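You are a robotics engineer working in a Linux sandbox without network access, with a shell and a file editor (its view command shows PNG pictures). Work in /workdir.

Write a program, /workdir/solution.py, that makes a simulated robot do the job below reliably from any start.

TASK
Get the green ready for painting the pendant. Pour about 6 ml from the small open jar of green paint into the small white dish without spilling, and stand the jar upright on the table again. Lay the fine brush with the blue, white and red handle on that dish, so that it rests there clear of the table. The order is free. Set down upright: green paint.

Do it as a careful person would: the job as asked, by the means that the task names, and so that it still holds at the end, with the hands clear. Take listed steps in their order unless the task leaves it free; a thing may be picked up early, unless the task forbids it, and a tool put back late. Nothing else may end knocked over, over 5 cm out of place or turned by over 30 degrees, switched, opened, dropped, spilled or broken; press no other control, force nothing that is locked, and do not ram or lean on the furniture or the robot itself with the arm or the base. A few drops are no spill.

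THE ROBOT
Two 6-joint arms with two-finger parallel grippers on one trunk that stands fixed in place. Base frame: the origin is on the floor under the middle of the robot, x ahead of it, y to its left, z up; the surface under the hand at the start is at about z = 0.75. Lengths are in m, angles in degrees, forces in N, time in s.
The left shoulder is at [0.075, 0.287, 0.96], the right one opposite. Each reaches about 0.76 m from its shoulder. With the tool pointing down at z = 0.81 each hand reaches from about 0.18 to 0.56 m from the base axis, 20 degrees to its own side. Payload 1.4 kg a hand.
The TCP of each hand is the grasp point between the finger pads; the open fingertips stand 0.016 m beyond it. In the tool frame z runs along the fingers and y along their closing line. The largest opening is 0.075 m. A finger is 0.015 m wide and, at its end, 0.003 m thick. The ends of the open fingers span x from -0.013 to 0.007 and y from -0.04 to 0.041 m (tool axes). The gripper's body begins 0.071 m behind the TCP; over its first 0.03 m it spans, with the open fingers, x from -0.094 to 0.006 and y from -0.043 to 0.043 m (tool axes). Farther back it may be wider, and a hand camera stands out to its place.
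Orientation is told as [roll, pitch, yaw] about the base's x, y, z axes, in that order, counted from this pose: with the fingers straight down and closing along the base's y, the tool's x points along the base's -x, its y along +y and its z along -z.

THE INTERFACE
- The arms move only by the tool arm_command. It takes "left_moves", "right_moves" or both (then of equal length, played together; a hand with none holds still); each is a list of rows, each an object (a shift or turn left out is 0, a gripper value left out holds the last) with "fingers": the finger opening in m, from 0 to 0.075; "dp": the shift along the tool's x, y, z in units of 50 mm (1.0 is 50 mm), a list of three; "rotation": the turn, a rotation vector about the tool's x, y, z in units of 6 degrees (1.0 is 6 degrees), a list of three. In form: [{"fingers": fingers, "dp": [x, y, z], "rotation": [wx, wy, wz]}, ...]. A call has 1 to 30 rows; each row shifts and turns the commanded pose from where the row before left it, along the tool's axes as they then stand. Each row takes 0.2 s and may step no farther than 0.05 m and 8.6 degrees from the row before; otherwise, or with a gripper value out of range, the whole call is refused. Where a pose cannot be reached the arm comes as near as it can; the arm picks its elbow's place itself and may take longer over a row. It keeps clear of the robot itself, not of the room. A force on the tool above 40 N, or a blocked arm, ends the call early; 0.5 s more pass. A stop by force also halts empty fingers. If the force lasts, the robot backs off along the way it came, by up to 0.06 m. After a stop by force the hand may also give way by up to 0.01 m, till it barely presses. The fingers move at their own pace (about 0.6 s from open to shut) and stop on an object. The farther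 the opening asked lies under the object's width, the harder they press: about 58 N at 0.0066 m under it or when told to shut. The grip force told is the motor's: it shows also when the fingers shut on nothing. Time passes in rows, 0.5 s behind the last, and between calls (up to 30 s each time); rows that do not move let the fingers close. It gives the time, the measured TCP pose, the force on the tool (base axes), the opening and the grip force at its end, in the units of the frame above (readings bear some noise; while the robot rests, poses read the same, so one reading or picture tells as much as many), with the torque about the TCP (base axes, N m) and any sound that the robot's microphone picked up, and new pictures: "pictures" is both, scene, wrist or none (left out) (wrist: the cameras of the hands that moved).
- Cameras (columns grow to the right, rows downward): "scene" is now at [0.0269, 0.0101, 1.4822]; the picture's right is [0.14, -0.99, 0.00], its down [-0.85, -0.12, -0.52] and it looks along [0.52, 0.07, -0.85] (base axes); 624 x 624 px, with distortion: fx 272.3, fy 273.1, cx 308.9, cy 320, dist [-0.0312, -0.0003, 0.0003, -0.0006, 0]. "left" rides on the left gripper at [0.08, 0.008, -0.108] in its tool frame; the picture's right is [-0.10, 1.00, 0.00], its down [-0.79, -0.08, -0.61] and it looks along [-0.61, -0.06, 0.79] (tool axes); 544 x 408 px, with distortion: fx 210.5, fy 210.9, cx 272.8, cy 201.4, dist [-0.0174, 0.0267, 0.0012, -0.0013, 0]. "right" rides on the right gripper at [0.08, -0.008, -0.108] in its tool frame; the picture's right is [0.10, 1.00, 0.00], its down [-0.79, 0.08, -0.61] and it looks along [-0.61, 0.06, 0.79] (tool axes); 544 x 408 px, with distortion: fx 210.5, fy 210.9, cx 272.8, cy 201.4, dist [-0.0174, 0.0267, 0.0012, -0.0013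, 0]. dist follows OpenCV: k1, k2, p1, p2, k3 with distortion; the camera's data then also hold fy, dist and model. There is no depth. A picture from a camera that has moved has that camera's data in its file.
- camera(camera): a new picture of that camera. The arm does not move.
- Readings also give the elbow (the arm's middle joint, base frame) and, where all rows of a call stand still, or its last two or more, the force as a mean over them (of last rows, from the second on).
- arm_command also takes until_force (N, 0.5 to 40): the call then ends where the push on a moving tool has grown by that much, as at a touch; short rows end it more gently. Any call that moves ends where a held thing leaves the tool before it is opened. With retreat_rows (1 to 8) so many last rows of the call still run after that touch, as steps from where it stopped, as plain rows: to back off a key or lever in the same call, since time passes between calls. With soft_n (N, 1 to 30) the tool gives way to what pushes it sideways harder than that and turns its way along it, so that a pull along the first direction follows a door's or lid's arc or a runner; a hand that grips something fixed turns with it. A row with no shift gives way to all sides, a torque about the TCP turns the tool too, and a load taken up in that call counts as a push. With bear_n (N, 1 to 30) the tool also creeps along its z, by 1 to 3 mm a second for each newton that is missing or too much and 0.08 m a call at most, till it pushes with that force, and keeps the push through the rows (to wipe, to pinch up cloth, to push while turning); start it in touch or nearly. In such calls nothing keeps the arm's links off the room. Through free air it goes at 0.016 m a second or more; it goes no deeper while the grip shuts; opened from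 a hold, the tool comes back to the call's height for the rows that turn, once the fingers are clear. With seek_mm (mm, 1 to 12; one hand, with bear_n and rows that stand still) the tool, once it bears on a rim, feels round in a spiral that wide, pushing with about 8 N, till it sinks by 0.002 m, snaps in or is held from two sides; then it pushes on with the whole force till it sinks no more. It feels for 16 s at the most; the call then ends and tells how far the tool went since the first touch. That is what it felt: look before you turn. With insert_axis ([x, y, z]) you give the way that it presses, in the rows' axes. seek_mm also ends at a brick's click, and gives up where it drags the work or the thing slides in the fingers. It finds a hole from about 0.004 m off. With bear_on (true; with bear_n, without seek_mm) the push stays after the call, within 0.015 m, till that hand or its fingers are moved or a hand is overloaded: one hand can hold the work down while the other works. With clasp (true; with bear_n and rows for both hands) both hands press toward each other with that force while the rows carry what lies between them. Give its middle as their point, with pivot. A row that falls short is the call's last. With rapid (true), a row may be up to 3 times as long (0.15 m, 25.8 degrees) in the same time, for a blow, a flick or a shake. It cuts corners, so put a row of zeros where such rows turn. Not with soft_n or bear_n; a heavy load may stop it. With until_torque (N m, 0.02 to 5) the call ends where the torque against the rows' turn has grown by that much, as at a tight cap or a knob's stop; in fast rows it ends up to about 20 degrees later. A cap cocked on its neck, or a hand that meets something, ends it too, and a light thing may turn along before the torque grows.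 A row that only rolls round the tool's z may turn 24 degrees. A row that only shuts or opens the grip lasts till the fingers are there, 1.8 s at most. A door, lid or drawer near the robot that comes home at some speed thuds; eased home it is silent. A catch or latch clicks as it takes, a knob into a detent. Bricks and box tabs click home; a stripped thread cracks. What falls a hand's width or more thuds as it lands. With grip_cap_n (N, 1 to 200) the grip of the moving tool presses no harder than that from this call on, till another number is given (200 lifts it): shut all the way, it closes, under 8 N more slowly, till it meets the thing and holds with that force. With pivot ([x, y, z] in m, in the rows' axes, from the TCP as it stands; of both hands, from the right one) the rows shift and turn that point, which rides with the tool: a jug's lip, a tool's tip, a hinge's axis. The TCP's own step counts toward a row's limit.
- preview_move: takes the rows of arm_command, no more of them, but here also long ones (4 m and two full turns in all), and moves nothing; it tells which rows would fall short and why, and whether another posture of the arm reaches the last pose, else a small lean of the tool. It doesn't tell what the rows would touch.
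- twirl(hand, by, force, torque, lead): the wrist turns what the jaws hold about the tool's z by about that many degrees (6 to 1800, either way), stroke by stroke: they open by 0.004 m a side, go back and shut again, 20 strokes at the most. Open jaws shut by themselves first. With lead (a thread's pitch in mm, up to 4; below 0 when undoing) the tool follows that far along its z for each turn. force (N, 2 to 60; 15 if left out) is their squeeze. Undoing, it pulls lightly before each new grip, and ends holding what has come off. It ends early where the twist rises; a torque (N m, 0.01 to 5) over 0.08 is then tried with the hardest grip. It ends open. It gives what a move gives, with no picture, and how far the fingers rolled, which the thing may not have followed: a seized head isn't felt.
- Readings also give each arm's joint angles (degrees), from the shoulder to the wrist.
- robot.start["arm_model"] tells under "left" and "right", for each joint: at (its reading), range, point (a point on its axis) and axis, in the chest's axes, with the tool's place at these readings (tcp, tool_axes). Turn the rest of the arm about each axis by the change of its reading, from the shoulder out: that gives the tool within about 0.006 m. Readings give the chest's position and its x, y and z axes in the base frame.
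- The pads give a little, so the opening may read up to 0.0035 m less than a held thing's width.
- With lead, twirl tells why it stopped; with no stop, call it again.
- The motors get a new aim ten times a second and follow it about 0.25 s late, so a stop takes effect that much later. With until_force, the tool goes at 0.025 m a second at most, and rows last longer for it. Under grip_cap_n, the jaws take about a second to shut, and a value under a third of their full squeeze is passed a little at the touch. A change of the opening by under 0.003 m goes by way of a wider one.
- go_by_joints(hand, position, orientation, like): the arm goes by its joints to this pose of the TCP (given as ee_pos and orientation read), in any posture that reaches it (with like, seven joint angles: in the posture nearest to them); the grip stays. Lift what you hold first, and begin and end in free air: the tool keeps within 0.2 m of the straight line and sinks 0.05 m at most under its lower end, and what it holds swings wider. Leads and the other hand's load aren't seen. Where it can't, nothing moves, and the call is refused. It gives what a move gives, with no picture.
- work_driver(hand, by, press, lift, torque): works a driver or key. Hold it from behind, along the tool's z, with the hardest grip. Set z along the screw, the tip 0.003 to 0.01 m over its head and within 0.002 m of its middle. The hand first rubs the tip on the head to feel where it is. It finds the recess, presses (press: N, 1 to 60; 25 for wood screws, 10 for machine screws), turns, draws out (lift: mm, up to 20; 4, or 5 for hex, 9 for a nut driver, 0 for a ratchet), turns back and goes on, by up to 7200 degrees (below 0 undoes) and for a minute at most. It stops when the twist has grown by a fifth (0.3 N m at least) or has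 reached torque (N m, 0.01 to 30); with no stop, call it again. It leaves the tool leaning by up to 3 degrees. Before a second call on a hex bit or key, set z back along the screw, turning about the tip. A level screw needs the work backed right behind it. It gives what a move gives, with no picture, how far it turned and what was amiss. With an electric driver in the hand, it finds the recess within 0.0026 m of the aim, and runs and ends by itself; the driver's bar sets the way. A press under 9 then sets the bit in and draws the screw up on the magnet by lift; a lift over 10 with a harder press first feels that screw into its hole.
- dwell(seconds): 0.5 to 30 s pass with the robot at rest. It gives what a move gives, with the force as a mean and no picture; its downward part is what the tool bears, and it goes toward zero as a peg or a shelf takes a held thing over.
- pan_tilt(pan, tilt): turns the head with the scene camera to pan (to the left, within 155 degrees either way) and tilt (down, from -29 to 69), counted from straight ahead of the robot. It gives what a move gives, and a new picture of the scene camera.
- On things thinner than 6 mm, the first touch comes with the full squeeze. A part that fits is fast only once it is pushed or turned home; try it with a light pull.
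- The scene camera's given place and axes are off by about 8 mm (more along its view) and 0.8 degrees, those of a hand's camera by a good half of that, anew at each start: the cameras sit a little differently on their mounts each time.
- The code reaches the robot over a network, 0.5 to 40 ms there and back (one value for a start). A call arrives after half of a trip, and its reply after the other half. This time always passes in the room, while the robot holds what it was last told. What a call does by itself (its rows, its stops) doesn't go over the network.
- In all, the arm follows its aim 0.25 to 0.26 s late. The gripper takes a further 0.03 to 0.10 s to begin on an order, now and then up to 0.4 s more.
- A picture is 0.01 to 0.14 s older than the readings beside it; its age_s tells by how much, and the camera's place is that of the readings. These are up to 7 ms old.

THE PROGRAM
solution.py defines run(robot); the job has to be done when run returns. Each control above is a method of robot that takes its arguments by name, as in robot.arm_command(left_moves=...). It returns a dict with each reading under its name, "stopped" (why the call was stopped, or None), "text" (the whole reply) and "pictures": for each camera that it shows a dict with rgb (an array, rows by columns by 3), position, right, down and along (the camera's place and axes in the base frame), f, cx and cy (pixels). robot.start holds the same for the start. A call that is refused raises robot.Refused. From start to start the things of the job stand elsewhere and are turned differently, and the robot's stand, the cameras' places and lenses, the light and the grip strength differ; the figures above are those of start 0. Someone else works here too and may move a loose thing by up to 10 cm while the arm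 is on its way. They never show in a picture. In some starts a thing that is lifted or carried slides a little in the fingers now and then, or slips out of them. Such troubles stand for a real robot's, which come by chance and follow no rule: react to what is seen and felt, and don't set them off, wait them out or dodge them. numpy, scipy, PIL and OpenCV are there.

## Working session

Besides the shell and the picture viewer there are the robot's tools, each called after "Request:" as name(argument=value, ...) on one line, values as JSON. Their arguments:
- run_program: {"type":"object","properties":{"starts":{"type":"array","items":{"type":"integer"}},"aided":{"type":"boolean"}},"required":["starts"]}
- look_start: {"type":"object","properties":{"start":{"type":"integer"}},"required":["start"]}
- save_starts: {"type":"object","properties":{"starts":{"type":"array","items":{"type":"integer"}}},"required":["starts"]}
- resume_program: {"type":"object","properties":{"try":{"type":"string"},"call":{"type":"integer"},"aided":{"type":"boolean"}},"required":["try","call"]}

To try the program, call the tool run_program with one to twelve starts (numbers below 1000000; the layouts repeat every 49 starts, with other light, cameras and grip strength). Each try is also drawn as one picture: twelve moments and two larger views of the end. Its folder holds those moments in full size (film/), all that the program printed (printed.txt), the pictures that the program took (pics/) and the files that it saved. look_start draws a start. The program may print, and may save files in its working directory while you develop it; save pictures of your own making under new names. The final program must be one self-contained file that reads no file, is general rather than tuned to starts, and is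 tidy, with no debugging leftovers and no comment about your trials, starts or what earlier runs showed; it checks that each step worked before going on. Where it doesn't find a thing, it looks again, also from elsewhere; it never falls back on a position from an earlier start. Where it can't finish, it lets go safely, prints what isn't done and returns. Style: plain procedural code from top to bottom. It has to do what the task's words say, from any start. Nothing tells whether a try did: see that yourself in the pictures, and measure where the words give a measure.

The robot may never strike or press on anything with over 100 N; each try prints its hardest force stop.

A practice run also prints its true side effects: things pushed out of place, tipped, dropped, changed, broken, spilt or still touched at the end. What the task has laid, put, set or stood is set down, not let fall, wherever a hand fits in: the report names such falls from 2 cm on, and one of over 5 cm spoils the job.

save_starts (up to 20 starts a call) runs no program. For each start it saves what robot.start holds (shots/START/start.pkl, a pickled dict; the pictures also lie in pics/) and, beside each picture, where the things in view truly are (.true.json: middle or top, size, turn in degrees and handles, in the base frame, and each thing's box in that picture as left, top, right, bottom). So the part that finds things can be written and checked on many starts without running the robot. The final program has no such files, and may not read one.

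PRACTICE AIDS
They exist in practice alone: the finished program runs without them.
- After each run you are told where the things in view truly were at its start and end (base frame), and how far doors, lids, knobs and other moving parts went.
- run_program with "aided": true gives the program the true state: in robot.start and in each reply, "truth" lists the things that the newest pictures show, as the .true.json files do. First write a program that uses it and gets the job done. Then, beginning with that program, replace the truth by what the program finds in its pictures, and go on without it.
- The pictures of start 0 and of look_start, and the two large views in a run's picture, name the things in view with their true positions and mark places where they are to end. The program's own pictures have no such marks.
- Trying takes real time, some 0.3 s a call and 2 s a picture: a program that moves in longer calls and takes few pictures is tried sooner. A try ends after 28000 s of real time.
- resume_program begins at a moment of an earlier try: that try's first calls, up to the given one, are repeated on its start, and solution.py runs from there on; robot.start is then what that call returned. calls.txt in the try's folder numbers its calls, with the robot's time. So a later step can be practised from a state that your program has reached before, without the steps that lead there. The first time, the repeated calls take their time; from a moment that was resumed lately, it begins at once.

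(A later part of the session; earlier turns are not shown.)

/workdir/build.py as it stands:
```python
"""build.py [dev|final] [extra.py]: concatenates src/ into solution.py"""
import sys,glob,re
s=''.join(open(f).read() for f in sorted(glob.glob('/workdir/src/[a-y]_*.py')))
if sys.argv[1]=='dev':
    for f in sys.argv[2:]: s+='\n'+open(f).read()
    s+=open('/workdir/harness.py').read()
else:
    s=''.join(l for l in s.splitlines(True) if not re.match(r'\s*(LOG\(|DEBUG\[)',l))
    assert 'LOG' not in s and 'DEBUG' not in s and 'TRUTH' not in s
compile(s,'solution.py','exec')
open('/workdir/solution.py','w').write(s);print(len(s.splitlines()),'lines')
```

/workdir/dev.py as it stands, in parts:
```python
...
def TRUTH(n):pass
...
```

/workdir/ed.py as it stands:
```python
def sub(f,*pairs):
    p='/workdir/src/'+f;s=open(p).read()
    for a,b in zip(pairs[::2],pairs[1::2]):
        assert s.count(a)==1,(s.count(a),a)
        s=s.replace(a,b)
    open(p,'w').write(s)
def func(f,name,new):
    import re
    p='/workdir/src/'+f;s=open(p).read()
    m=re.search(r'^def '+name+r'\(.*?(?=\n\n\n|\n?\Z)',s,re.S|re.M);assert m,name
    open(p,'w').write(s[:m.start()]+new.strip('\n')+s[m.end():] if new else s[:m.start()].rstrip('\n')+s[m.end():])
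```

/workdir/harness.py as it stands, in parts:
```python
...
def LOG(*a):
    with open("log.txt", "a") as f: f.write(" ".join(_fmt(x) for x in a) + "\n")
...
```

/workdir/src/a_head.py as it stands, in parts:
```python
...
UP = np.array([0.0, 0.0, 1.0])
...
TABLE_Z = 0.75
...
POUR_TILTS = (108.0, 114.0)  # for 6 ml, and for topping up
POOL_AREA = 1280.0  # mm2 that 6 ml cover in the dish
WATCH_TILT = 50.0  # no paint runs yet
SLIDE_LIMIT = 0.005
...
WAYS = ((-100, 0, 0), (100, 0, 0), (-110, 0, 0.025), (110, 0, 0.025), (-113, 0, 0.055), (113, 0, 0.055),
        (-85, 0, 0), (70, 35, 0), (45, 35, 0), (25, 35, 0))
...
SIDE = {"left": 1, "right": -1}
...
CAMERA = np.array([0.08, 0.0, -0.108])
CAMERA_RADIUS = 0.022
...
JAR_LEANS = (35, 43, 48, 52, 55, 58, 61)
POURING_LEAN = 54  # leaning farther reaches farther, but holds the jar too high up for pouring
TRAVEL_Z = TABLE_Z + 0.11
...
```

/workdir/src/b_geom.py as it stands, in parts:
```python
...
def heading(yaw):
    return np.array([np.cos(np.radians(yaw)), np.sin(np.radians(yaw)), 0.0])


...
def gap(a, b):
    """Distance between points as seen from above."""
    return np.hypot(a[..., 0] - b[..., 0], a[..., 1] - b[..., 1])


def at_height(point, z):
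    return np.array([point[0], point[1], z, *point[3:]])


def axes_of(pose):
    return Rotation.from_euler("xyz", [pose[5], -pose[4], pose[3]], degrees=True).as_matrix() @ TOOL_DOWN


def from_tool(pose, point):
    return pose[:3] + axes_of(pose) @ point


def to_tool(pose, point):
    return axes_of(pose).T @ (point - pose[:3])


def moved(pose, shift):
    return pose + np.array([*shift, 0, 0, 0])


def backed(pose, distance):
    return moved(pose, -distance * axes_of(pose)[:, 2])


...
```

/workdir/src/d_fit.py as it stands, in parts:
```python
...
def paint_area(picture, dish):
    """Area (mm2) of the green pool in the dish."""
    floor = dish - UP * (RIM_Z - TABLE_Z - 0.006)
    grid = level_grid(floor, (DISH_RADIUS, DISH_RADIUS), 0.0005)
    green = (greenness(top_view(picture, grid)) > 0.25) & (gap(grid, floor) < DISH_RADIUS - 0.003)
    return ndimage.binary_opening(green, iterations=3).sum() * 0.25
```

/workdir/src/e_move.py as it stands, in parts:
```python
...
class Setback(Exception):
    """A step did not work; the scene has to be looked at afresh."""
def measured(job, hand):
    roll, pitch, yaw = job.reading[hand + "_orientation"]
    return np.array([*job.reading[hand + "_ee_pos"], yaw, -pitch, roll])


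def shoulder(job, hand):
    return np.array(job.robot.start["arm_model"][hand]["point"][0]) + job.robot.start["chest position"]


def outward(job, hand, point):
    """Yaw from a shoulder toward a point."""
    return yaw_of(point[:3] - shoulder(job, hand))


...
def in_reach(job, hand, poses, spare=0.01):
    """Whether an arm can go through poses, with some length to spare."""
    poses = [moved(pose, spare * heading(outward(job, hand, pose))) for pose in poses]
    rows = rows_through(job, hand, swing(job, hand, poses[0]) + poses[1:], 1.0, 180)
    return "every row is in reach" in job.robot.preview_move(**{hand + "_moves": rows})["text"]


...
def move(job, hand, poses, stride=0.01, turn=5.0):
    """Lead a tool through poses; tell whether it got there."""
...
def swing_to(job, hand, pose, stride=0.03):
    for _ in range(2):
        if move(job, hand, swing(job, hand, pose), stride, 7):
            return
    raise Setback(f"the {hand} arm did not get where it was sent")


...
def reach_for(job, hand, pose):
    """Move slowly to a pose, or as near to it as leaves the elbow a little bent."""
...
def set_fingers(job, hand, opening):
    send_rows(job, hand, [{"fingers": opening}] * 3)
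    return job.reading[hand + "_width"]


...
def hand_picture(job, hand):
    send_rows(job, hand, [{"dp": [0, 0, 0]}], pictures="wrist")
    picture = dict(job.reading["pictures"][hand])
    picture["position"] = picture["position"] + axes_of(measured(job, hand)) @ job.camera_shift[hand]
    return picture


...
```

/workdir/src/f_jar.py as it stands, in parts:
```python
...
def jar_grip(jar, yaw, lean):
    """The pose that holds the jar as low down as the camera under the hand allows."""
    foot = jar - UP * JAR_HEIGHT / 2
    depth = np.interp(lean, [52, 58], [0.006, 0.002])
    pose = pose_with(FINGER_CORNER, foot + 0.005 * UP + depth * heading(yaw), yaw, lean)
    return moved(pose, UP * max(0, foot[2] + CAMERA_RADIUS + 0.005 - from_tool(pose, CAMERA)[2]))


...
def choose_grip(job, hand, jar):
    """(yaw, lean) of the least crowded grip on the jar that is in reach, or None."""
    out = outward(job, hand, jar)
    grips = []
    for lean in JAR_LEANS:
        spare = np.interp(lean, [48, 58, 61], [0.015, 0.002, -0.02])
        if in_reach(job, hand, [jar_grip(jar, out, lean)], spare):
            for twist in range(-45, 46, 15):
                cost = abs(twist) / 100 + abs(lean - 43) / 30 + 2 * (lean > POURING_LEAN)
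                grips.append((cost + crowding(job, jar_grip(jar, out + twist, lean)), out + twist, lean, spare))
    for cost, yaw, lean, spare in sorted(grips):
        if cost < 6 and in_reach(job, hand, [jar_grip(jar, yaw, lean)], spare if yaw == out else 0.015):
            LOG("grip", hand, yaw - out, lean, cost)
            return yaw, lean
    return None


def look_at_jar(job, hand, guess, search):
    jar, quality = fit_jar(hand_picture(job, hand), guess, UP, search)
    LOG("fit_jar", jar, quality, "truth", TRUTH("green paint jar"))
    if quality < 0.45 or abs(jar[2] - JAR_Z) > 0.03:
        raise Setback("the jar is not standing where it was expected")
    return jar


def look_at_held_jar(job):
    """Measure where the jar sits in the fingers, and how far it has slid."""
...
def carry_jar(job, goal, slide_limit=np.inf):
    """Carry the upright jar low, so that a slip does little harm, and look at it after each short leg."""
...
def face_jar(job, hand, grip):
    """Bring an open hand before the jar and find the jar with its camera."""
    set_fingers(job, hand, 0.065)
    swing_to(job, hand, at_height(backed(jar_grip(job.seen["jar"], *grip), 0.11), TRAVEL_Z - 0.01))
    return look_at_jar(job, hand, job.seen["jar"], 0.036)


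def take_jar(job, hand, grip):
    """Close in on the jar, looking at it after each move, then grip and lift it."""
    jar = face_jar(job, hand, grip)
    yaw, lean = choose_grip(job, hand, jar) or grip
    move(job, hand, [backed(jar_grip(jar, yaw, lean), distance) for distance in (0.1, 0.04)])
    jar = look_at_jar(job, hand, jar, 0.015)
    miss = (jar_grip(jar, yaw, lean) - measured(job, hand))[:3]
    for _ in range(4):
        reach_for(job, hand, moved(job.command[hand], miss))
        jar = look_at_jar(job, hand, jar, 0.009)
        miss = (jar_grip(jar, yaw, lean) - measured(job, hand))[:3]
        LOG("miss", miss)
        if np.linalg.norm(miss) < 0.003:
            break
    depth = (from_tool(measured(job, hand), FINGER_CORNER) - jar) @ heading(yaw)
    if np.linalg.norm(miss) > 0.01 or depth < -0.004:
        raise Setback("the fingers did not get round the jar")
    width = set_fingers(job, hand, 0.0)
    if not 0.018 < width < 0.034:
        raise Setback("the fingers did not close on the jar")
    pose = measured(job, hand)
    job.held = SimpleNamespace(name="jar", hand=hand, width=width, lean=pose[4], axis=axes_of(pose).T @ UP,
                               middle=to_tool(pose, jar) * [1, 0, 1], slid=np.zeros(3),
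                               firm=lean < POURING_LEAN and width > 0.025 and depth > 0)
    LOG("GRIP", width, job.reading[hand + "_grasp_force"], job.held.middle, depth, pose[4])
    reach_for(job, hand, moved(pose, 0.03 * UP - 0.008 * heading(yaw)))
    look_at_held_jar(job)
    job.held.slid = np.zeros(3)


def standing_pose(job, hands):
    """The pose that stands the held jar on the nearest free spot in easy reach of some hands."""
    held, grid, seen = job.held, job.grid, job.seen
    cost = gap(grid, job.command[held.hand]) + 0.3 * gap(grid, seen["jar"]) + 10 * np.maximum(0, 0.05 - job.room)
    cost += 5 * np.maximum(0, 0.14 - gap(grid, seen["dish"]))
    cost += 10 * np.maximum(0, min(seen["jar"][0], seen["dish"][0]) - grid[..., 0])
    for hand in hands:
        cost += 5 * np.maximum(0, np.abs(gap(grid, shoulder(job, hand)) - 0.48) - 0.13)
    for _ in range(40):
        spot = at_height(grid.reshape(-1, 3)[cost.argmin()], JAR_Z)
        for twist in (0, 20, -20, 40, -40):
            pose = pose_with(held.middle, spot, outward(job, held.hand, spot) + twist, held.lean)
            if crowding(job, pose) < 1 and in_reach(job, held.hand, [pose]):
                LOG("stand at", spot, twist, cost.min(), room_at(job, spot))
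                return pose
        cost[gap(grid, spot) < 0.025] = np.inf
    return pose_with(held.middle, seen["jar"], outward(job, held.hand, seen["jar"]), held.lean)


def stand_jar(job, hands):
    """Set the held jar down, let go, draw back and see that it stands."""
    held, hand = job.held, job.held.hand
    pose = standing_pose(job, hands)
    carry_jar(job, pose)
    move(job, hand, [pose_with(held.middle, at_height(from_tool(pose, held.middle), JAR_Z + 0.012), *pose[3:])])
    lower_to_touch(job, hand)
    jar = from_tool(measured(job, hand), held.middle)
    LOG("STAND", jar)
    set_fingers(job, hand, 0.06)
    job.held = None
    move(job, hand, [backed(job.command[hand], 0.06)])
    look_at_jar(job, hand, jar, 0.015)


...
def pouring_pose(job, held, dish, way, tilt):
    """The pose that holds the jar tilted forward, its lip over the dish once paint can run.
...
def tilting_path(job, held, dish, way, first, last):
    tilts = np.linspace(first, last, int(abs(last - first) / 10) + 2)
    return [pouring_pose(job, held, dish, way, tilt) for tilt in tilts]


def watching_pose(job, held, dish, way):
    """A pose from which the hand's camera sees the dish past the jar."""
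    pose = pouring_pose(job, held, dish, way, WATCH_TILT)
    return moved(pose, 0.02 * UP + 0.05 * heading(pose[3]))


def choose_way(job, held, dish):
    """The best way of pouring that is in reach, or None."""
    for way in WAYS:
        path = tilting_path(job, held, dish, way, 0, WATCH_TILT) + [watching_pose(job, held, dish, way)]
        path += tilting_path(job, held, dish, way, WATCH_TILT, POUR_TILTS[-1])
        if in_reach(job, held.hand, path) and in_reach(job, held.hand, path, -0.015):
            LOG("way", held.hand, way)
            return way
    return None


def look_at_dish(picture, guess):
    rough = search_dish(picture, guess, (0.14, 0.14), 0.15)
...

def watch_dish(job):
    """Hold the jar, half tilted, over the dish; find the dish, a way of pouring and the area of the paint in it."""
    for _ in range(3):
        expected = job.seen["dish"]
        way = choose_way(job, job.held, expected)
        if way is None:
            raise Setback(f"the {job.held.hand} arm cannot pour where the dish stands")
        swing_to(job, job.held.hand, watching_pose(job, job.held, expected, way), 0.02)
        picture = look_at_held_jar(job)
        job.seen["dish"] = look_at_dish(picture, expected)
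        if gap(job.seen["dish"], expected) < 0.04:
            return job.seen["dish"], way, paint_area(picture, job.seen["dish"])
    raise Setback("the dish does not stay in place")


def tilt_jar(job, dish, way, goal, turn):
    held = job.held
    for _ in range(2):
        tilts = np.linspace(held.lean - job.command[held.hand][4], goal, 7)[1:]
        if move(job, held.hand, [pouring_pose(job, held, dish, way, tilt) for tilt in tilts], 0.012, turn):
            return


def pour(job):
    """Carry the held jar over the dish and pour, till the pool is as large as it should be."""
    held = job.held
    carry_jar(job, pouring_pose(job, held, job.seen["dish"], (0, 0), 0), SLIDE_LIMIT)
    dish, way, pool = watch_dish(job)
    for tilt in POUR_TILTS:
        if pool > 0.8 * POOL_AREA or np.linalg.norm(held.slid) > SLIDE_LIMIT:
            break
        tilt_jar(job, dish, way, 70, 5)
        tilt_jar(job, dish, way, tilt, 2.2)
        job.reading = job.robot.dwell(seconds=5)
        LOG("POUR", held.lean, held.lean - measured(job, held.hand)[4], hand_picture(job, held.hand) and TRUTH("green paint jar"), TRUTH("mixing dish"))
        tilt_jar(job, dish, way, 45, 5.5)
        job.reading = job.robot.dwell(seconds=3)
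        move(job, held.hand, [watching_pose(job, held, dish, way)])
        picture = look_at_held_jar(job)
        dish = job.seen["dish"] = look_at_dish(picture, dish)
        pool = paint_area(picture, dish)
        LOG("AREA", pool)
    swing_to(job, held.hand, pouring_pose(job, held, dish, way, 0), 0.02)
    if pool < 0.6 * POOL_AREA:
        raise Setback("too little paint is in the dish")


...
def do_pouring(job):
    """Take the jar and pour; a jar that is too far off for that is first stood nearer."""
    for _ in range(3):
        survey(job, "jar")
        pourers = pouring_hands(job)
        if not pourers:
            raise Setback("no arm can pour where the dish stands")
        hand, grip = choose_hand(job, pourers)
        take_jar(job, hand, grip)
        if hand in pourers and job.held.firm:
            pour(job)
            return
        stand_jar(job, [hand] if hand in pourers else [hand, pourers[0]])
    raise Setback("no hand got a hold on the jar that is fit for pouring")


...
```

```bash
cd /workdir && cat > e1.py <<'EOF'
from ed import *
func('f_jar.py','choose_way','''
def choose_way(job, held, dish):
    """The best way of pouring that is in reach, with a margin if it can be; or None."""
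    for margins in ((0.01, -0.015), (0,)):
        for way in WAYS:
            path = tilting_path(job, held, dish, way, 0, WATCH_TILT) + [watching_pose(job, held, dish, way)]
            path += tilting_path(job, held, dish, way, WATCH_TILT, POUR_TILTS[-1])
            if all(in_reach(job, held.hand, path, margin) for margin in margins):
                LOG("way", held.hand, way, margins)
                return way
    return None
''')
func('f_jar.py','watch_dish','')
func('f_jar.py','tilt_jar','''
def tilt_jar(job, dish, way, goal, turn=5.5):
    held = job.held
    for _ in range(2):
        path = tilting_path(job, held, dish, way, held.lean - job.command[held.hand][4], goal)
        if move(job, held.hand, path, 0.012, turn):
            return


def watch_dish(job, way):
    """Look at the dish past the half-tilted jar, note where it is, and tell the area of the paint in it."""
    move(job, job.held.hand, [watching_pose(job, job.held, job.seen["dish"], way)])
    picture = look_at_held_jar(job)
    job.seen["dish"] = look_at_dish(picture, job.seen["dish"])
    LOG("AREA", paint_area(picture, job.seen["dish"]))
    return paint_area(picture, job.seen["dish"])


def bring_over_dish(job):
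    """Bring the jar, half tilted, over the dish; tell the way to pour and the area of the paint there."""
    held = job.held
    for _ in range(3):
        expected = job.seen["dish"]
        carry_jar(job, pouring_pose(job, held, expected, WAYS[0], 0), SLIDE_LIMIT)
        way = choose_way(job, held, expected)
        if way is None:
            break
        tilt_jar(job, expected, way, WATCH_TILT)
        pool = watch_dish(job, way)
        path = tilting_path(job, held, job.seen["dish"], way, WATCH_TILT, POUR_TILTS[-1])
        if gap(job.seen["dish"], expected) < 0.04 and in_reach(job, held.hand, path, 0):
            return way, pool
        tilt_jar(job, expected, way, 0)
    raise Setback(f"the {held.hand} arm cannot pour where the dish stands")
''')
func('f_jar.py','pour','''
def pour(job):
    """Pour from the held jar till the pool in the dish is as large as it should be."""
    way, pool = bring_over_dish(job)
    for tilt in POUR_TILTS:
        if pool > 0.8 * POOL_AREA or np.linalg.norm(job.held.slid) > SLIDE_LIMIT:
            break
        tilt_jar(job, job.seen["dish"], way, 70)
        tilt_jar(job, job.seen["dish"], way, tilt, 2.2)
        job.reading = job.robot.dwell(seconds=5)
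        LOG("POUR", job.held.lean, job.held.lean - measured(job, job.held.hand)[4], hand_picture(job, job.held.hand) and TRUTH("green paint jar"), TRUTH("mixing dish"))
        tilt_jar(job, job.seen["dish"], way, WATCH_TILT)
        job.reading = job.robot.dwell(seconds=3)
        pool = watch_dish(job, way)
    tilt_jar(job, job.seen["dish"], way, 0)
    if pool < 0.6 * POOL_AREA:
        raise Setback("too little paint is in the dish")
''')
sub('f_jar.py','''    return moved(pose, UP * max(0, foot[2] + CAMERA_RADIUS + 0.005 - from_tool(pose, CAMERA)[2]))
''','''    clearance = CAMERA_RADIUS + np.interp(lean, [55, 62], [0.005, 0])
    return moved(pose, UP * max(0, foot[2] + clearance - from_tool(pose, CAMERA)[2]))


def facing_pose(jar, yaw, lean):
    return at_height(backed(jar_grip(jar, yaw, lean), 0.1), TRAVEL_Z - 0.01)
''','''        if cost < 6 and in_reach(job, hand, [jar_grip(jar, yaw, lean)], spare if yaw == out else 0.015):
''','''        path = [facing_pose(jar, yaw, lean), backed(jar_grip(jar, yaw, lean), 0.06), jar_grip(jar, yaw, lean)]
        if cost < 6 and in_reach(job, hand, path, spare if yaw == out else 0.015):
''','at_height(backed(jar_grip(job.seen["jar"], *grip), 0.11), TRAVEL_Z - 0.01)','facing_pose(job.seen["jar"], *grip)',
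'[0.015, 0.002, -0.02]','[0.015, 0.01, -0.02]',
'in_reach(job, held.hand, [pose]):','in_reach(job, held.hand, [backed(pose, 0.06), pose]):',
'''    move(job, hand, [backed(job.command[hand], 0.06)])
''','''    rise(job, hand)
''')
func('f_jar.py','take_jar','''
def close_in(job, hand, jar, yaw, lean):
    """Bring the open fingers round the jar, looking at it after each move; tell where it is."""
    move(job, hand, [facing_pose(jar, yaw, lean), backed(jar_grip(jar, yaw, lean), 0.04)])
    jar = look_at_jar(job, hand, jar, 0.015)
    for attempt in range(6):
        while lean < JAR_LEANS[-1] and not in_reach(job, hand, [jar_grip(jar, yaw, lean)]):
            lean += 1
        goal = jar_grip(jar, yaw, lean)
        miss = (goal - measured(job, hand))[:3]
        # Drawing back makes the soft arm sink, so a grip that is a little deep is left so.
        miss -= np.clip(miss @ heading(yaw), -0.004, 0) * heading(yaw)
        LOG("miss", miss, lean)
        if np.linalg.norm(miss) < 0.002 + 0.001 * attempt:
            return jar
        reach_for(job, hand, np.array([*job.command[hand][:3] + miss, *goal[3:]]))
        jar = look_at_jar(job, hand, jar, 0.012)
    raise Setback("the fingers did not get round the jar")


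def take_jar(job, hand, grip):
    """Grip the jar and lift it a little."""
    jar = face_jar(job, hand, grip)
    jar = close_in(job, hand, jar, *(choose_grip(job, hand, jar) or grip))
    width = set_fingers(job, hand, 0.0)
    if not 0.018 < width < 0.034:
        raise Setback("the fingers did not close on the jar")
    pose = measured(job, hand)
    job.held = SimpleNamespace(name="jar", hand=hand, width=width, lean=pose[4], axis=axes_of(pose).T @ UP,
                               middle=to_tool(pose, jar) * [1, 0, 1], slid=np.zeros(3))
    LOG("GRIP", width, job.reading[hand + "_grasp_force"], job.held.middle, pose[4])
    reach_for(job, hand, moved(pose, 0.03 * UP - 0.008 * heading(pose[3])))
    look_at_held_jar(job)
    job.held.slid = np.zeros(3)
''')
sub('f_jar.py','and job.held.firm:','and job.held.lean < POURING_LEAN + 1 and job.held.width > 0.025:')
func('e_move.py','park','''
def rise(job, hand):
    """Lift a hand out from among the things on the table, a little toward where the arm has most room."""
    for _ in range(3):
        pose = job.command[hand]
        if pose[2] > TRAVEL_Z - 0.03:
            return
        outward_by = np.interp(gap(pose, shoulder(job, hand)), [0.4, 0.7], [0.01, -0.03])
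        move(job, hand, [at_height(moved(pose, outward_by * heading(outward(job, hand, pose))), TRAVEL_Z - 0.02)])
    raise Setback(f"the {hand} hand cannot be lifted")


def park(job, hand):
    """Raise a hand and swing it aside, out of the head camera's view of the work."""
    rest = np.array([0.34, 0.44 * SIDE[hand], TABLE_Z + 0.27, 0, 50, 0])
    if np.linalg.norm(job.command[hand][:3] - rest[:3]) > 0.02:
        rise(job, hand)
        swing_to(job, hand, rest, 0.04)
        job.command[hand] = measured(job, hand)
''')
EOF
python e1.py; python build.py dev; cat > summ.sh <<'EOF'
for d in $(ls -d runs/$1_start* | sort -V); do echo "== $d"; grep -h "^GRIP\|^POUR\|^AREA [1-9]\|^LAID\|^PRINT\|!!\|^END" $d/log.txt | sed 's/ \[[^]]*\] \[[^]]*\] F .*!!/ !!/; s/ hand out of reach, approached as far as the arm can//' | cut -c1-${2:-130}; done
EOF
```

```text
1062 lines
```

Request:
run_program(starts=[8,28,16,21,27,31,37,30], aided=true)

```text
start 8: the program ran to its end; ended at 257 s after 246 calls; force stops 0; side effects: none; picture: runs/025_start8/film.png
truly, at the start (base frame, m): green paint jar middle [0.712, 0.004, 0.768], turned 97.0 degrees; mixing dish middle [0.294, 0.132, 0.763], turned -111.0 degrees; work table top [0.765, 0.05, 0.75], turned -90.0 degrees; fine paint brush middle [0.268, -0.078, 0.753], turned 91.0 degrees; sponge middle [0.53, -0.45, 0.766]; flat paint brush middle [0.505, 0.385, 0.754], turned -98.0 degrees; wooden liner brush middle [0.515, -0.295, 0.753], turned 103.0 degrees; resin brush middle [0.538, 0.385, 0.753], turned -94.0 degrees; half-painted pendant middle [0.55, 0.048, 0.751], turned -90.0 degrees; cotton bud middle [0.585, -0.31, 0.752], turned 70.0 degrees; cotton bud middle [0.608, -0.335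, 0.752], turned 81.0 degrees; necklace middle [0.622, -0.412, 0.752], turned -90.0 degrees; blue paint jar lid middle [0.625, -0.225, 0.785], turned -80.0 degrees
truly, at the end (base frame, m): green paint jar middle [0.397, 0.048, 0.768], turned 119.0 degrees; mixing dish middle [0.294, 0.132, 0.763], turned -111.0 degrees; work table top [0.765, 0.05, 0.75], turned -90.0 degrees; fine paint brush middle [0.296, 0.134, 0.778], turned 141.0 degrees; sponge middle [0.53, -0.45, 0.766]; flat paint brush middle [0.505, 0.385, 0.754], turned -98.0 degrees; resin brush middle [0.538, 0.385, 0.753], turned -94.0 degrees; wooden liner brush middle [0.515, -0.295, 0.753], turned 103.0 degrees; yellow pendant middle [0.58, 0.61, 0.805], turned -90.0 degrees; banding wheel middle [0.58, 0.61, 0.798], turned to -0.0 degrees (shut 0.0, open 360.0); cotton bud middle [0.585, -0.31, 0.752], turned 70.0 degrees; pencil middle [0.48, 0.67, 0.754], turned -86.0 degrees; necklace middle [0.622, -0.412, 0.752], turned -90.0 degrees; cotton bud middle [0.608, -0.335, 0.752], turned 81.0 degrees; banding wheel base middle [0.58, 0.61, 0.768], turned -90.0 degrees; blue paint jar lid middle [0.625, -0.225, 0.785], turned -80.0 degrees
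truly, parts that move: banding wheel turns from 0 (shut) to 360 (open) degrees: -0 at the start, -0 to -0 on the way, -0 at the end
Setback: the brush is not where it was expected

start 28: the program ran to its end; ended at 164 s after 170 calls; force stops 0; side effects: none; picture: runs/025_start28/film.png
truly, at the start (base frame, m): green paint jar middle [0.627, -0.052, 0.768], turned 79.0 degrees; mixing dish middle [0.247, 0.086, 0.763], turned -127.0 degrees; work table top [0.715, 0.0, 0.75], turned -90.0 degrees; fine paint brush middle [0.295, -0.157, 0.753], turned 107.0 degrees; half-painted pendant middle [0.5, -0.001, 0.751], turned -90.0 degrees; flat paint brush middle [0.455, 0.335, 0.754], turned -98.0 degrees; wooden liner brush middle [0.465, -0.345, 0.753], turned 103.0 degrees; green paint jar lid middle [0.552, -0.097, 0.755], turned -90.0 degrees; resin brush middle [0.488, 0.335, 0.753], turned -94.0 degrees; blue paint jar lid middle [0.575, -0.275, 0.785], turned -80.0 degrees; blue paint jar middle [0.575, -0.275, 0.768], turned -80.0 degrees; cotton bud middle [0.535, -0.36, 0.752], turned 70.0 degrees; cotton bud middle [0.558, -0.385, 0.752], turned 81.0 degrees; red and white earring middle [0.647, -0.174, 0.751], turned 122.0 degrees
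truly, at the end (base frame, m): green paint jar middle [0.342, -0.008, 0.768], turned 39.0 degrees; mixing dish middle [0.247, 0.086, 0.763], turned -127.0 degrees; work table top [0.715, 0.0, 0.75], turned -90.0 degrees; fine paint brush middle [0.249, 0.091, 0.778], turned 146.0 degrees; sponge middle [0.48, -0.5, 0.766]; wooden liner brush middle [0.465, -0.345, 0.753], turned 103.0 degrees; yellow pendant middle [0.53, 0.56, 0.805], turned -90.0 degrees; flat paint brush middle [0.455, 0.335, 0.754], turned -98.0 degrees; banding wheel middle [0.53, 0.56, 0.798], turned to -0.0 degrees (shut 0.0, open 360.0); cotton bud middle [0.535, -0.36, 0.752], turned 70.0 degrees; resin brush middle [0.488, 0.335, 0.753], turned -94.0 degrees; cotton bud middle [0.558, -0.385, 0.752], turned 81.0 degrees; pencil middle [0.43, 0.62, 0.754], turned -86.0 degrees; necklace middle [0.572, -0.462, 0.752], turned -90.0 degrees; banding wheel base middle [0.53, 0.56, 0.768], turned -90.0 degrees; blue paint jar lid middle [0.575, -0.275, 0.785], turned -80.0 degrees
truly, parts that move: banding wheel turns from 0 (shut) to 360 (open) degrees: -0 at the start, -0 to -0 on the way, -0 at the end

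start 16: the program ran to its end; ended at 166 s after 147 calls; force stops 0; side effects: none; picture: runs/025_start16/film.png
truly, at the start (base frame, m): green paint jar middle [0.679, 0.03, 0.768], turned -176.0 degrees; mixing dish middle [0.299, 0.076, 0.763], turned -99.0 degrees; work table top [0.765, 0.05, 0.75], turned -90.0 degrees; fine paint brush middle [0.374, -0.081, 0.753], turned -127.0 degrees; half-painted pendant middle [0.55, 0.048, 0.751], turned -90.0 degrees; wooden liner brush middle [0.515, -0.295, 0.753], turned 103.0 degrees; green paint jar lid middle [0.602, -0.047, 0.755], turned -90.0 degrees; blue paint jar lid middle [0.625, -0.225, 0.785], turned -80.0 degrees; flat paint brush middle [0.505, 0.385, 0.754], turned -98.0 degrees; blue paint jar middle [0.625, -0.225, 0.768], turned -80.0 degrees; cotton bud middle [0.585, -0.31, 0.752], turned 70.0 degrees; resin brush middle [0.538, 0.385, 0.753], turned -94.0 degrees; cotton bud middle [0.608, -0.335, 0.752], turned 81.0 degrees
truly, at the end (base frame, m): green paint jar middle [0.447, 0.036, 0.768], turned 169.0 degrees; mixing dish middle [0.299, 0.076, 0.763], turned -99.0 degrees; work table top [0.765, 0.05, 0.75], turned -90.0 degrees; fine paint brush middle [0.301, 0.076, 0.778], turned -103.0 degrees; flat paint brush middle [0.505, 0.385, 0.754], turned -98.0 degrees; sponge middle [0.53, -0.45, 0.766]; resin brush middle [0.538, 0.385, 0.753], turned -94.0 degrees; yellow pendant middle [0.58, 0.61, 0.805], turned -90.0 degrees; wooden liner brush middle [0.515, -0.295, 0.753], turned 103.0 degrees; banding wheel middle [0.58, 0.61, 0.798], turned to -0.0 degrees (shut 0.0, open 360.0); pencil middle [0.48, 0.67, 0.754], turned -86.0 degrees; banding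 wheel base middle [0.58, 0.61, 0.768], turned -90.0 degrees; cotton bud middle [0.585, -0.31, 0.752], turned 70.0 degrees; necklace middle [0.622, -0.412, 0.752], turned -90.0 degrees; cotton bud middle [0.608, -0.335, 0.752], turned 81.0 degrees; blue paint jar lid middle [0.625, -0.225, 0.785], turned -80.0 degrees
truly, parts that move: banding wheel turns from 0 (shut) to 360 (open) degrees: -0 at the start, -0 to -0 on the way, -0 at the end

start 21: the program ran to its end; ended at 235 s after 311 calls; force stops 0; side effects: none; picture: runs/025_start21/film.png
truly, at the start (base frame, m): green paint jar middle [0.654, -0.093, 0.768], turned 28.0 degrees; mixing dish middle [0.39, 0.247, 0.763], turned 88.0 degrees; work table top [0.765, 0.05, 0.75], turned -90.0 degrees; fine paint brush middle [0.312, -0.143, 0.753], turned -38.0 degrees; sponge middle [0.53, -0.45, 0.766]; wooden liner brush middle [0.515, -0.295, 0.753], turned 103.0 degrees; flat paint brush middle [0.505, 0.385, 0.754], turned -98.0 degrees; resin brush middle [0.538, 0.385, 0.753], turned -94.0 degrees; half-painted pendant middle [0.55, 0.048, 0.751], turned -90.0 degrees; cotton bud middle [0.585, -0.31, 0.752], turned 70.0 degrees; cotton bud middle [0.608, -0.335, 0.752], turned 81.0 degrees; necklace middle [0.622, -0.412, 0.752], turned -90.0 degrees; blue paint jar lid middle [0.625, -0.225, 0.785], turned -80.0 degrees; blue paint jar middle [0.625, -0.225, 0.768], turned -80.0 degrees; green paint jar lid middle [0.602, -0.047, 0.755], turned -90.0 degrees
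truly, at the end (base frame, m): green paint jar middle [0.516, 0.186, 0.768], turned 110.0 degrees; mixing dish middle [0.39, 0.242, 0.763], turned 76.0 degrees; work table top [0.765, 0.05, 0.75], turned -90.0 degrees; fine paint brush middle [0.385, 0.234, 0.778], turned -24.0 degrees; sponge middle [0.53, -0.45, 0.766]; flat paint brush middle [0.505, 0.385, 0.754], turned -98.0 degrees; wooden liner brush middle [0.515, -0.295, 0.753], turned 103.0 degrees; resin brush middle [0.538, 0.385, 0.753], turned -94.0 degrees; yellow pendant middle [0.58, 0.61, 0.805], turned -90.0 degrees; cotton bud middle [0.585, -0.31, 0.752], turned 70.0 degrees; banding wheel middle [0.58, 0.61, 0.798], turned to -0.0 degrees (shut 0.0, open 360.0); necklace middle [0.622, -0.412, 0.752], turned -90.0 degrees; cotton bud middle [0.608, -0.335, 0.752], turned 81.0 degrees; pencil middle [0.48, 0.67, 0.754], turned -86.0 degrees; banding wheel base middle [0.58, 0.61, 0.768], turned -90.0 degrees; blue paint jar lid middle [0.625, -0.225, 0.785], turned -80.0 degrees
truly, parts that move: banding wheel turns from 0 (shut) to 360 (open) degrees: -0 at the start, -0 to -0 on the way, -0 at the end
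Setback: the jar is not standing where it was expected

start 27: the program ran to its end; ended at 168 s after 179 calls; force stops 0; side effects: none; picture: runs/025_start27/film.png
truly, at the start (base frame, m): green paint jar middle [0.64, -0.035, 0.768], turned -36.0 degrees; mixing dish middle [0.253, 0.115, 0.763], turned 134.0 degrees; work table top [0.715, 0.05, 0.75], turned -90.0 degrees; fine paint brush middle [0.252, -0.117, 0.753], turned 42.0 degrees; sponge middle [0.48, -0.45, 0.766]; wooden liner brush middle [0.465, -0.295, 0.753], turned 103.0 degrees; half-painted pendant middle [0.5, 0.049, 0.751], turned -90.0 degrees; flat paint brush middle [0.455, 0.385, 0.754], turned -98.0 degrees; cotton bud middle [0.535, -0.31, 0.752], turned 70.0 degrees; necklace middle [0.572, -0.412, 0.752], turned -90.0 degrees; cotton bud middle [0.558, -0.335, 0.752], turned 81.0 degrees; resin brush middle [0.488, 0.385, 0.753], turned -94.0 degrees; green paint jar lid middle [0.552, -0.047, 0.755], turned -90.0 degrees; blue paint jar lid middle [0.575, -0.225, 0.785], turned -80.0 degrees; blue paint jar middle [0.575, -0.225, 0.768], turned -80.0 degrees; water glass middle [0.65, -0.315, 0.787], turned -90.0 degrees
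truly, at the end (base frame, m): green paint jar middle [0.36, 0.02, 0.768], turned -75.0 degrees; mixing dish middle [0.253, 0.115, 0.763], turned 134.0 degrees; work table top [0.715, 0.05, 0.75], turned -90.0 degrees; fine paint brush middle [0.255, 0.118, 0.778], turned 71.0 degrees; sponge middle [0.48, -0.45, 0.766]; flat paint brush middle [0.455, 0.385, 0.754], turned -98.0 degrees; resin brush middle [0.488, 0.385, 0.753], turned -94.0 degrees; wooden liner brush middle [0.465, -0.295, 0.753], turned 103.0 degrees; yellow pendant middle [0.53, 0.61, 0.805], turned -90.0 degrees; banding wheel middle [0.53, 0.61, 0.798], turned to -0.0 degrees (shut 0.0, open 360.0); necklace middle [0.572, -0.412, 0.752], turned -90.0 degrees; cotton bud middle [0.535, -0.31, 0.752], turned 70.0 degrees; cotton bud middle [0.558, -0.335, 0.752], turned 81.0 degrees; banding wheel base middle [0.53, 0.61, 0.768], turned -90.0 degrees; pencil middle [0.43, 0.67, 0.754], turned -86.0 degrees; blue paint jar lid middle [0.575, -0.225, 0.785], turned -80.0 degrees
truly, parts that move: banding wheel turns from 0 (shut) to 360 (open) degrees: -0 at the start, -0 to -0 on the way, -0 at the end

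start 31: the program ran to its end; ended at 181 s after 179 calls; force stops 0; side effects: none; picture: runs/025_start31/film.png
truly, at the start (base frame, m): green paint jar middle [0.575, -0.191, 0.768], turned -164.0 degrees; mixing dish middle [0.35, 0.178, 0.763], turned 15.0 degrees; work table top [0.715, 0.0, 0.75], turned -90.0 degrees; fine paint brush middle [0.241, -0.149, 0.753], turned -117.0 degrees; flat paint brush middle [0.455, 0.335, 0.754], turned -98.0 degrees; sponge middle [0.48, -0.5, 0.766]; resin brush middle [0.488, 0.335, 0.753], turned -94.0 degrees; wooden liner brush middle [0.465, -0.345, 0.753], turned 103.0 degrees; half-painted pendant middle [0.5, -0.001, 0.751], turned -90.0 degrees; cotton bud middle [0.535, -0.36, 0.752], turned 70.0 degrees; cotton bud middle [0.558, -0.385, 0.752], turned 81.0 degrees; necklace middle [0.572, -0.462, 0.752], turned -90.0 degrees; blue paint jar lid middle [0.575, -0.275, 0.785], turned -80.0 degrees; blue paint jar middle [0.575, -0.275, 0.768], turned -80.0 degrees; yellow paint jar lid middle [0.705, 0.128, 0.785], turned -68.0 degrees; orange paint jar lid middle [0.714, 0.203, 0.785], turned -124.0 degrees
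truly, at the end (base frame, m): green paint jar middle [0.35, 0.04, 0.768], turned -98.0 degrees; mixing dish middle [0.347, 0.178, 0.763], turned 6.0 degrees; work table top [0.715, 0.0, 0.75], turned -90.0 degrees; fine paint brush middle [0.352, 0.174, 0.778], turned -42.0 degrees; flat paint brush middle [0.455, 0.335, 0.754], turned -98.0 degrees; yellow pendant middle [0.53, 0.56, 0.805], turned -90.0 degrees; banding wheel middle [0.53, 0.56, 0.798], turned to -0.0 degrees (shut 0.0, open 360.0); sponge middle [0.48, -0.5, 0.766]; resin brush middle [0.488, 0.335, 0.753], turned -94.0 degrees; pencil middle [0.43, 0.62, 0.754], turned -86.0 degrees; wooden liner brush middle [0.465, -0.345, 0.753], turned 103.0 degrees; banding wheel base middle [0.53, 0.56, 0.768], turned -90.0 degrees; cotton bud middle [0.535, -0.36, 0.752], turned 70.0 degrees; cotton bud middle [0.558, -0.385, 0.752], turned 81.0 degrees; necklace middle [0.572, -0.462, 0.752], turned -90.0 degrees; blue paint jar lid middle [0.575, -0.275, 0.785], turned -80.0 degrees
truly, parts that move: banding wheel turns from 0 (shut) to 360 (open) degrees: -0 at the start, -0 to -0 on the way, -0 at the end

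start 37: the program ran to its end; ended at 318 s after 335 calls; force stops 0; side effects: none; picture: runs/025_start37/film.png
truly, at the start (base frame, m): green paint jar middle [0.553, 0.028, 0.768], turned 98.0 degrees; mixing dish middle [0.257, 0.117, 0.763], turned 175.0 degrees; work table top [0.715, 0.0, 0.75], turned -90.0 degrees; fine paint brush middle [0.24, -0.191, 0.753], turned 46.0 degrees; half-painted pendant middle [0.5, -0.001, 0.751], turned -90.0 degrees; flat paint brush middle [0.455, 0.335, 0.754], turned -98.0 degrees; resin brush middle [0.488, 0.335, 0.753], turned -94.0 degrees; green paint jar lid middle [0.552, -0.097, 0.755], turned -90.0 degrees; wooden liner brush middle [0.465, -0.345, 0.753], turned 103.0 degrees; blue paint jar lid middle [0.575, -0.275, 0.785], turned -80.0 degrees; blue paint jar middle [0.575, -0.275, 0.768], turned -80.0 degrees
truly, at the end (base frame, m): green paint jar middle [0.374, 0.036, 0.768], turned 31.0 degrees; mixing dish middle [0.257, 0.117, 0.763], turned 175.0 degrees; work table top [0.715, 0.0, 0.75], turned -90.0 degrees; fine paint brush middle [0.24, -0.191, 0.753], turned 46.0 degrees; sponge middle [0.48, -0.5, 0.766]; flat paint brush middle [0.455, 0.335, 0.754], turned -98.0 degrees; wooden liner brush middle [0.465, -0.345, 0.753], turned 103.0 degrees; yellow pendant middle [0.53, 0.56, 0.805], turned -90.0 degrees; banding wheel middle [0.53, 0.56, 0.798], turned to -0.0 degrees (shut 0.0, open 360.0); resin brush middle [0.488, 0.335, 0.753], turned -94.0 degrees; pencil middle [0.43, 0.62, 0.754], turned -86.0 degrees; cotton bud middle [0.535, -0.36, 0.752], turned 70.0 degrees; banding wheel base middle [0.53, 0.56, 0.768], turned -90.0 degrees; cotton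 bud middle [0.558, -0.385, 0.752], turned 81.0 degrees; necklace middle [0.572, -0.462, 0.752], turned -90.0 degrees; blue paint jar lid middle [0.575, -0.275, 0.785], turned -80.0 degrees
truly, parts that move: banding wheel turns from 0 (shut) to 360 (open) degrees: -0 at the start, -0 to -0 on the way, -0 at the end; hair dryer switch slides from 0 (shut) to 24 (open) mm: -0 at the start, -0 to -0 on the way, -0 at the end
Setback: the fingers did not close on the brush
Setback: the fingers did not close on the brush
Setback: the fingers did not close on the brush
Setback: the fingers did not close on the brush
Setback: the fingers did not close on the brush
Setback: the fingers did not close on the brush
Setback: the fingers did not close on the brush
Not done: laying the brush on the dish

start 30: the program ran to its end; ended at 145 s after 127 calls; force stops 0; side effects: none; picture: runs/025_start30/film.png
truly, at the start (base frame, m): green paint jar middle [0.667, -0.113, 0.768], turned -101.0 degrees; mixing dish middle [0.462, -0.022, 0.763], turned 163.0 degrees; work table top [0.765, 0.0, 0.75], turned -90.0 degrees; fine paint brush middle [0.293, -0.089, 0.753], turned -36.0 degrees; half-painted pendant middle [0.55, -0.002, 0.751], turned -90.0 degrees; flat paint brush middle [0.505, 0.335, 0.754], turned -98.0 degrees; wooden liner brush middle [0.515, -0.345, 0.753], turned 103.0 degrees; resin brush middle [0.538, 0.335, 0.753], turned -94.0 degrees; green paint jar lid middle [0.602, -0.097, 0.755], turned -90.0 degrees; blue paint jar lid middle [0.625, -0.275, 0.785], turned -80.0 degrees; blue paint jar middle [0.625, -0.275, 0.768], turned -80.0 degrees; cotton bud middle [0.585, -0.36, 0.752], turned 70.0 degrees; cotton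 bud middle [0.608, -0.385, 0.752], turned 81.0 degrees
truly, at the end (base frame, m): green paint jar middle [0.552, -0.121, 0.768], turned -68.0 degrees; mixing dish middle [0.462, -0.022, 0.763], turned 163.0 degrees; work table top [0.765, 0.0, 0.75], turned -90.0 degrees; fine paint brush middle [0.466, -0.02, 0.778], turned -45.0 degrees; sponge middle [0.53, -0.5, 0.766]; wooden liner brush middle [0.515, -0.345, 0.753], turned 103.0 degrees; flat paint brush middle [0.505, 0.335, 0.754], turned -98.0 degrees; yellow pendant middle [0.58, 0.56, 0.805], turned -90.0 degrees; banding wheel middle [0.58, 0.56, 0.798], turned to -0.0 degrees (shut 0.0, open 360.0); resin brush middle [0.538, 0.335, 0.753], turned -94.0 degrees; pencil middle [0.48, 0.62, 0.754], turned -86.0 degrees; cotton bud middle [0.585, -0.36, 0.752], turned 70.0 degrees; cotton bud middle [0.608, -0.385, 0.752], turned 81.0 degrees; banding wheel base middle [0.58, 0.56, 0.768], turned -90.0 degrees; necklace middle [0.622, -0.462, 0.752], turned -90.0 degrees; blue paint jar lid middle [0.625, -0.275, 0.785], turned -80.0 degrees
truly, parts that move: banding wheel turns from 0 (shut) to 360 (open) degrees: -0 at the start, -0 to -0 on the way, -0 at the end
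```

```bash
cd /workdir; sh summ.sh 025
```

```text
== runs/025_start8
GRIP 0.0249 59.3 [0.0133 0 0.0162] 61.3
GRIP 0.0278 59.2 [0.0051 -0 0.0015] 43.9
POUR 43.9 106.6 [[0.282 0.156 0.838] 43 101] [[0.294 0.132 0.763] -111 0]
AREA 996
POUR 43.9 112.5 [[0.283 0.158 0.849] 46 107] [[0.294 0.132 0.763] -111 0]
AREA 1346
PRINT Setback: the brush is not where it was expected
LAID [0.0012 0.0023 0.0025]
END calls 246 clock 256.9 real 363.9
== runs/025_start16
GRIP 0.0289 57.3 [0.0006 -0 0.0026] 49
POUR 49 107.3 [[0.299 0.06 0.828] 7 108] [[0.299 0.076 0.763] -99 0]
AREA 1320
LAID [0.0023 -0.0011 0.0025]
END calls 147 clock 166.3 real 241.1
== runs/025_start21
PRINT Setback: the jar is not standing where it was expected
GRIP 0.0281 50.8 [0.0039 -0 0.0018] 43.6
GRIP 0.0263 51.1 [0.0076 -0 0.0017] 44.5
POUR 44.5 107.7 [[0.39 0.265 0.842] -39 110] [[0.39 0.247 0.763] 88 0]
AREA 1355
LAID [0.0001 -0.0293 0.0025]
END calls 311 clock 235.4 real 347.6
== runs/025_start27
GRIP 0.0276 57.9 [0.0028 -0 0.0042] 53
POUR 53 107 [[0.251 0.106 0.825] -136 107] [[0.253 0.115 0.763] 134 0]
AREA 1340
LAID [0.0031 0.0036 0.0025]
END calls 179 clock 167.8 real 263.5
== runs/025_start28
GRIP 0.0282 54.5 [0.0003 -0 0.0044] 48.7
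POUR 48.7 106.9 [[0.232 0.086 0.83] 143 109] [[0.247 0.086 0.763] -127 0]
AREA 1247
LAID [-0.0026 0.006 0.0025]
END calls 170 clock 163.9 real 249.1
== runs/025_start30
GRIP 0.0297 51.5 [0.0016 -0 0.0005] 44.3
AREA 28.5
POUR 44.3 107.6 [[0.486 -0.021 0.835] 56 107] [[0.462 -0.022 0.763] 163 0]
AREA 1178
LAID [0.0029 0.0021 0.0025]
END calls 127 clock 145.2 real 215
== runs/025_start31
GRIP 0.0267 59.6 [0.0057 -0 -0.0006] 43.9
POUR 43.9 107.4 [[0.328 0.175 0.847] -122 113] [[0.35 0.178 0.763] 15 0]
AREA 1322
LAID [0.0058 -0.0017 0.0025]
END calls 179 clock 181.2 real 274.4
== runs/025_start37
GRIP 0.0288 53.1 [0.0022 -0 -0.0002] 43.5
POUR 43.5 107 [[0.264 0.118 0.837] 169 107] [[0.257 0.117 0.763] 175 0]
AREA 1261
   #124 t=115.9 l 6 !! left: row 6 (row 6: the arm can't take that pose from this posture; short by 0.01 m and 0.0 degrees)
   #126 t=117.4 l 4 !! left: row 1 (row 1: the arm would meet the robot's body; short by 0.003 m and 0.0 degrees)
   #128 t=118.9 l 1 !! left: row 1 (row 1: the arm would meet the robot's body; short by 0.003 m and 0.0 degrees)
   #129 t=119.6 l 1 !! left: row 1 (row 1: the arm would meet the robot's body; short by 0.003 m and 0.0 degrees)
   #130 t=120.3 l 1 !! left: row 1 (row 1: the arm would meet the robot's body; short by 0.003 m and 0.0 degrees)
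PRINT Setback: the fingers did not close on the brush
   #157 t=146.5 l 6 !! left: row 5 (row 5: the arm can't take that pose from this posture; short by 0.006 m and 0.0 degrees)
   #159 t=148.2 l 4 !! left: row 2 (row 2: the arm would meet the robot's body; short by 0.008 m and 0.0 degrees)
   #160 t=148.9 l 1 !! left: row 1 (row 1: the arm would meet the robot's body; short by 0.003 m and 0.0 degrees)
   #161 t=149.7 l 1 !! left: row 1 (row 1: the arm would meet the robot's body; short by 0.003 m and 0.0 degrees)
   #163 t=151.1 l 1 !! left: row 1 (row 1: the arm would meet the robot's body; short by 0.003 m and 0.0 degrees)
PRINT Setback: the fingers did not close on the brush
   #189 t=176.4 l 6 !! left: row 5 (row 5: the arm can't take that pose from this posture; short by 0.011 m and 0.0 degrees)
   #191 t=178.2 l 4 !! left: row 2 (row 2: the arm would meet the robot's body; short by 0.01 m and 0.0 degrees)
   #195 t=181.0 l 1 !! left: row 1 (row 1: the arm would meet the robot's body; short by 0.003 m and 0.0 degrees)
   #196 t=181.7 l 1 !! left: row 1 (row 1: the arm would meet the robot's body; short by 0.003 m and 0.0 degrees)
PRINT Setback: the fingers did not close on the brush
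   #202 t=188.1 l 5 !! left: row 5 (row 5: the arm can't take that pose from this posture; short by 0.01 m and 0.0 degrees)
   #222 t=207.4 l 6 !! left: row 6 (row 6: the arm can't take that pose from this posture; short by 0.01 m and 0.0 degrees)
   #224 t=208.9 l 3 !! left: row 1 (row 1: the arm would meet the robot's body; short by 0.009 m and 0.0 degrees)
PRINT Setback: the fingers did not close on the brush
   #234 t=217.9 l 5 !! left: row 4 (row 4: the arm can't take that pose from this posture; short by 0.01 m and 0.0 degrees)
   #255 t=238.6 l 6 !! left: row 6 (row 6: the arm can't take that pose from this posture; short by 0.009 m and 0.0 degrees)
   #257 t=240.2 l 3 !! left: row 1 (row 1: the arm would meet the robot's body; short by 0.011 m and 0.0 degrees)
   #259 t=241.6 l 1 !! left: row 1 (row 1: the arm would meet the robot's body; short by 0.003 m and 0.0 degrees)
   #261 t=243.0 l 1 !! left: row 1 (row 1: the arm would meet the robot's body; short by 0.003 m and 0.0 degrees)
PRINT Setback: the fingers did not close on the brush
   #287 t=268.6 l 6 !! left: row 6 (row 6: the arm can't take that pose from this posture; short by 0.011 m and 0.0 degrees)
   #289 t=270.1 l 4 !! left: row 1 (row 1: the arm would meet the robot's body; short by 0.004 m and 0.0 degrees)
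   #292 t=272.3 l 1 !! left: row 1 (row 1: the arm would meet the robot's body; short by 0.003 m and 0.0 degrees)
   #294 t=273.7 l 1 !! left: row 1 (row 1: the arm would meet the robot's body; short by 0.003 m and 0.0 degrees)
PRINT Setback: the fingers did not close on the brush
   #319 t=298.9 l 6 !! left: row 6 (row 6: the arm can't take that pose from this posture; short by 0.009 m and 0.0 degrees)
   #321 t=300.4 l 4 !! left: row 1 (row 1: the arm would meet the robot's body; short by 0.006 m and 0.0 degrees)
   #326 t=304.0 l 1 !! left: row 1 (row 1: the arm would meet the robot's body; short by 0.003 m and 0.0 degrees)
PRINT Setback: the fingers did not close on the brush
PRINT Not done: laying the brush on the dish
END calls 335 clock 317.8 real 398.2
```

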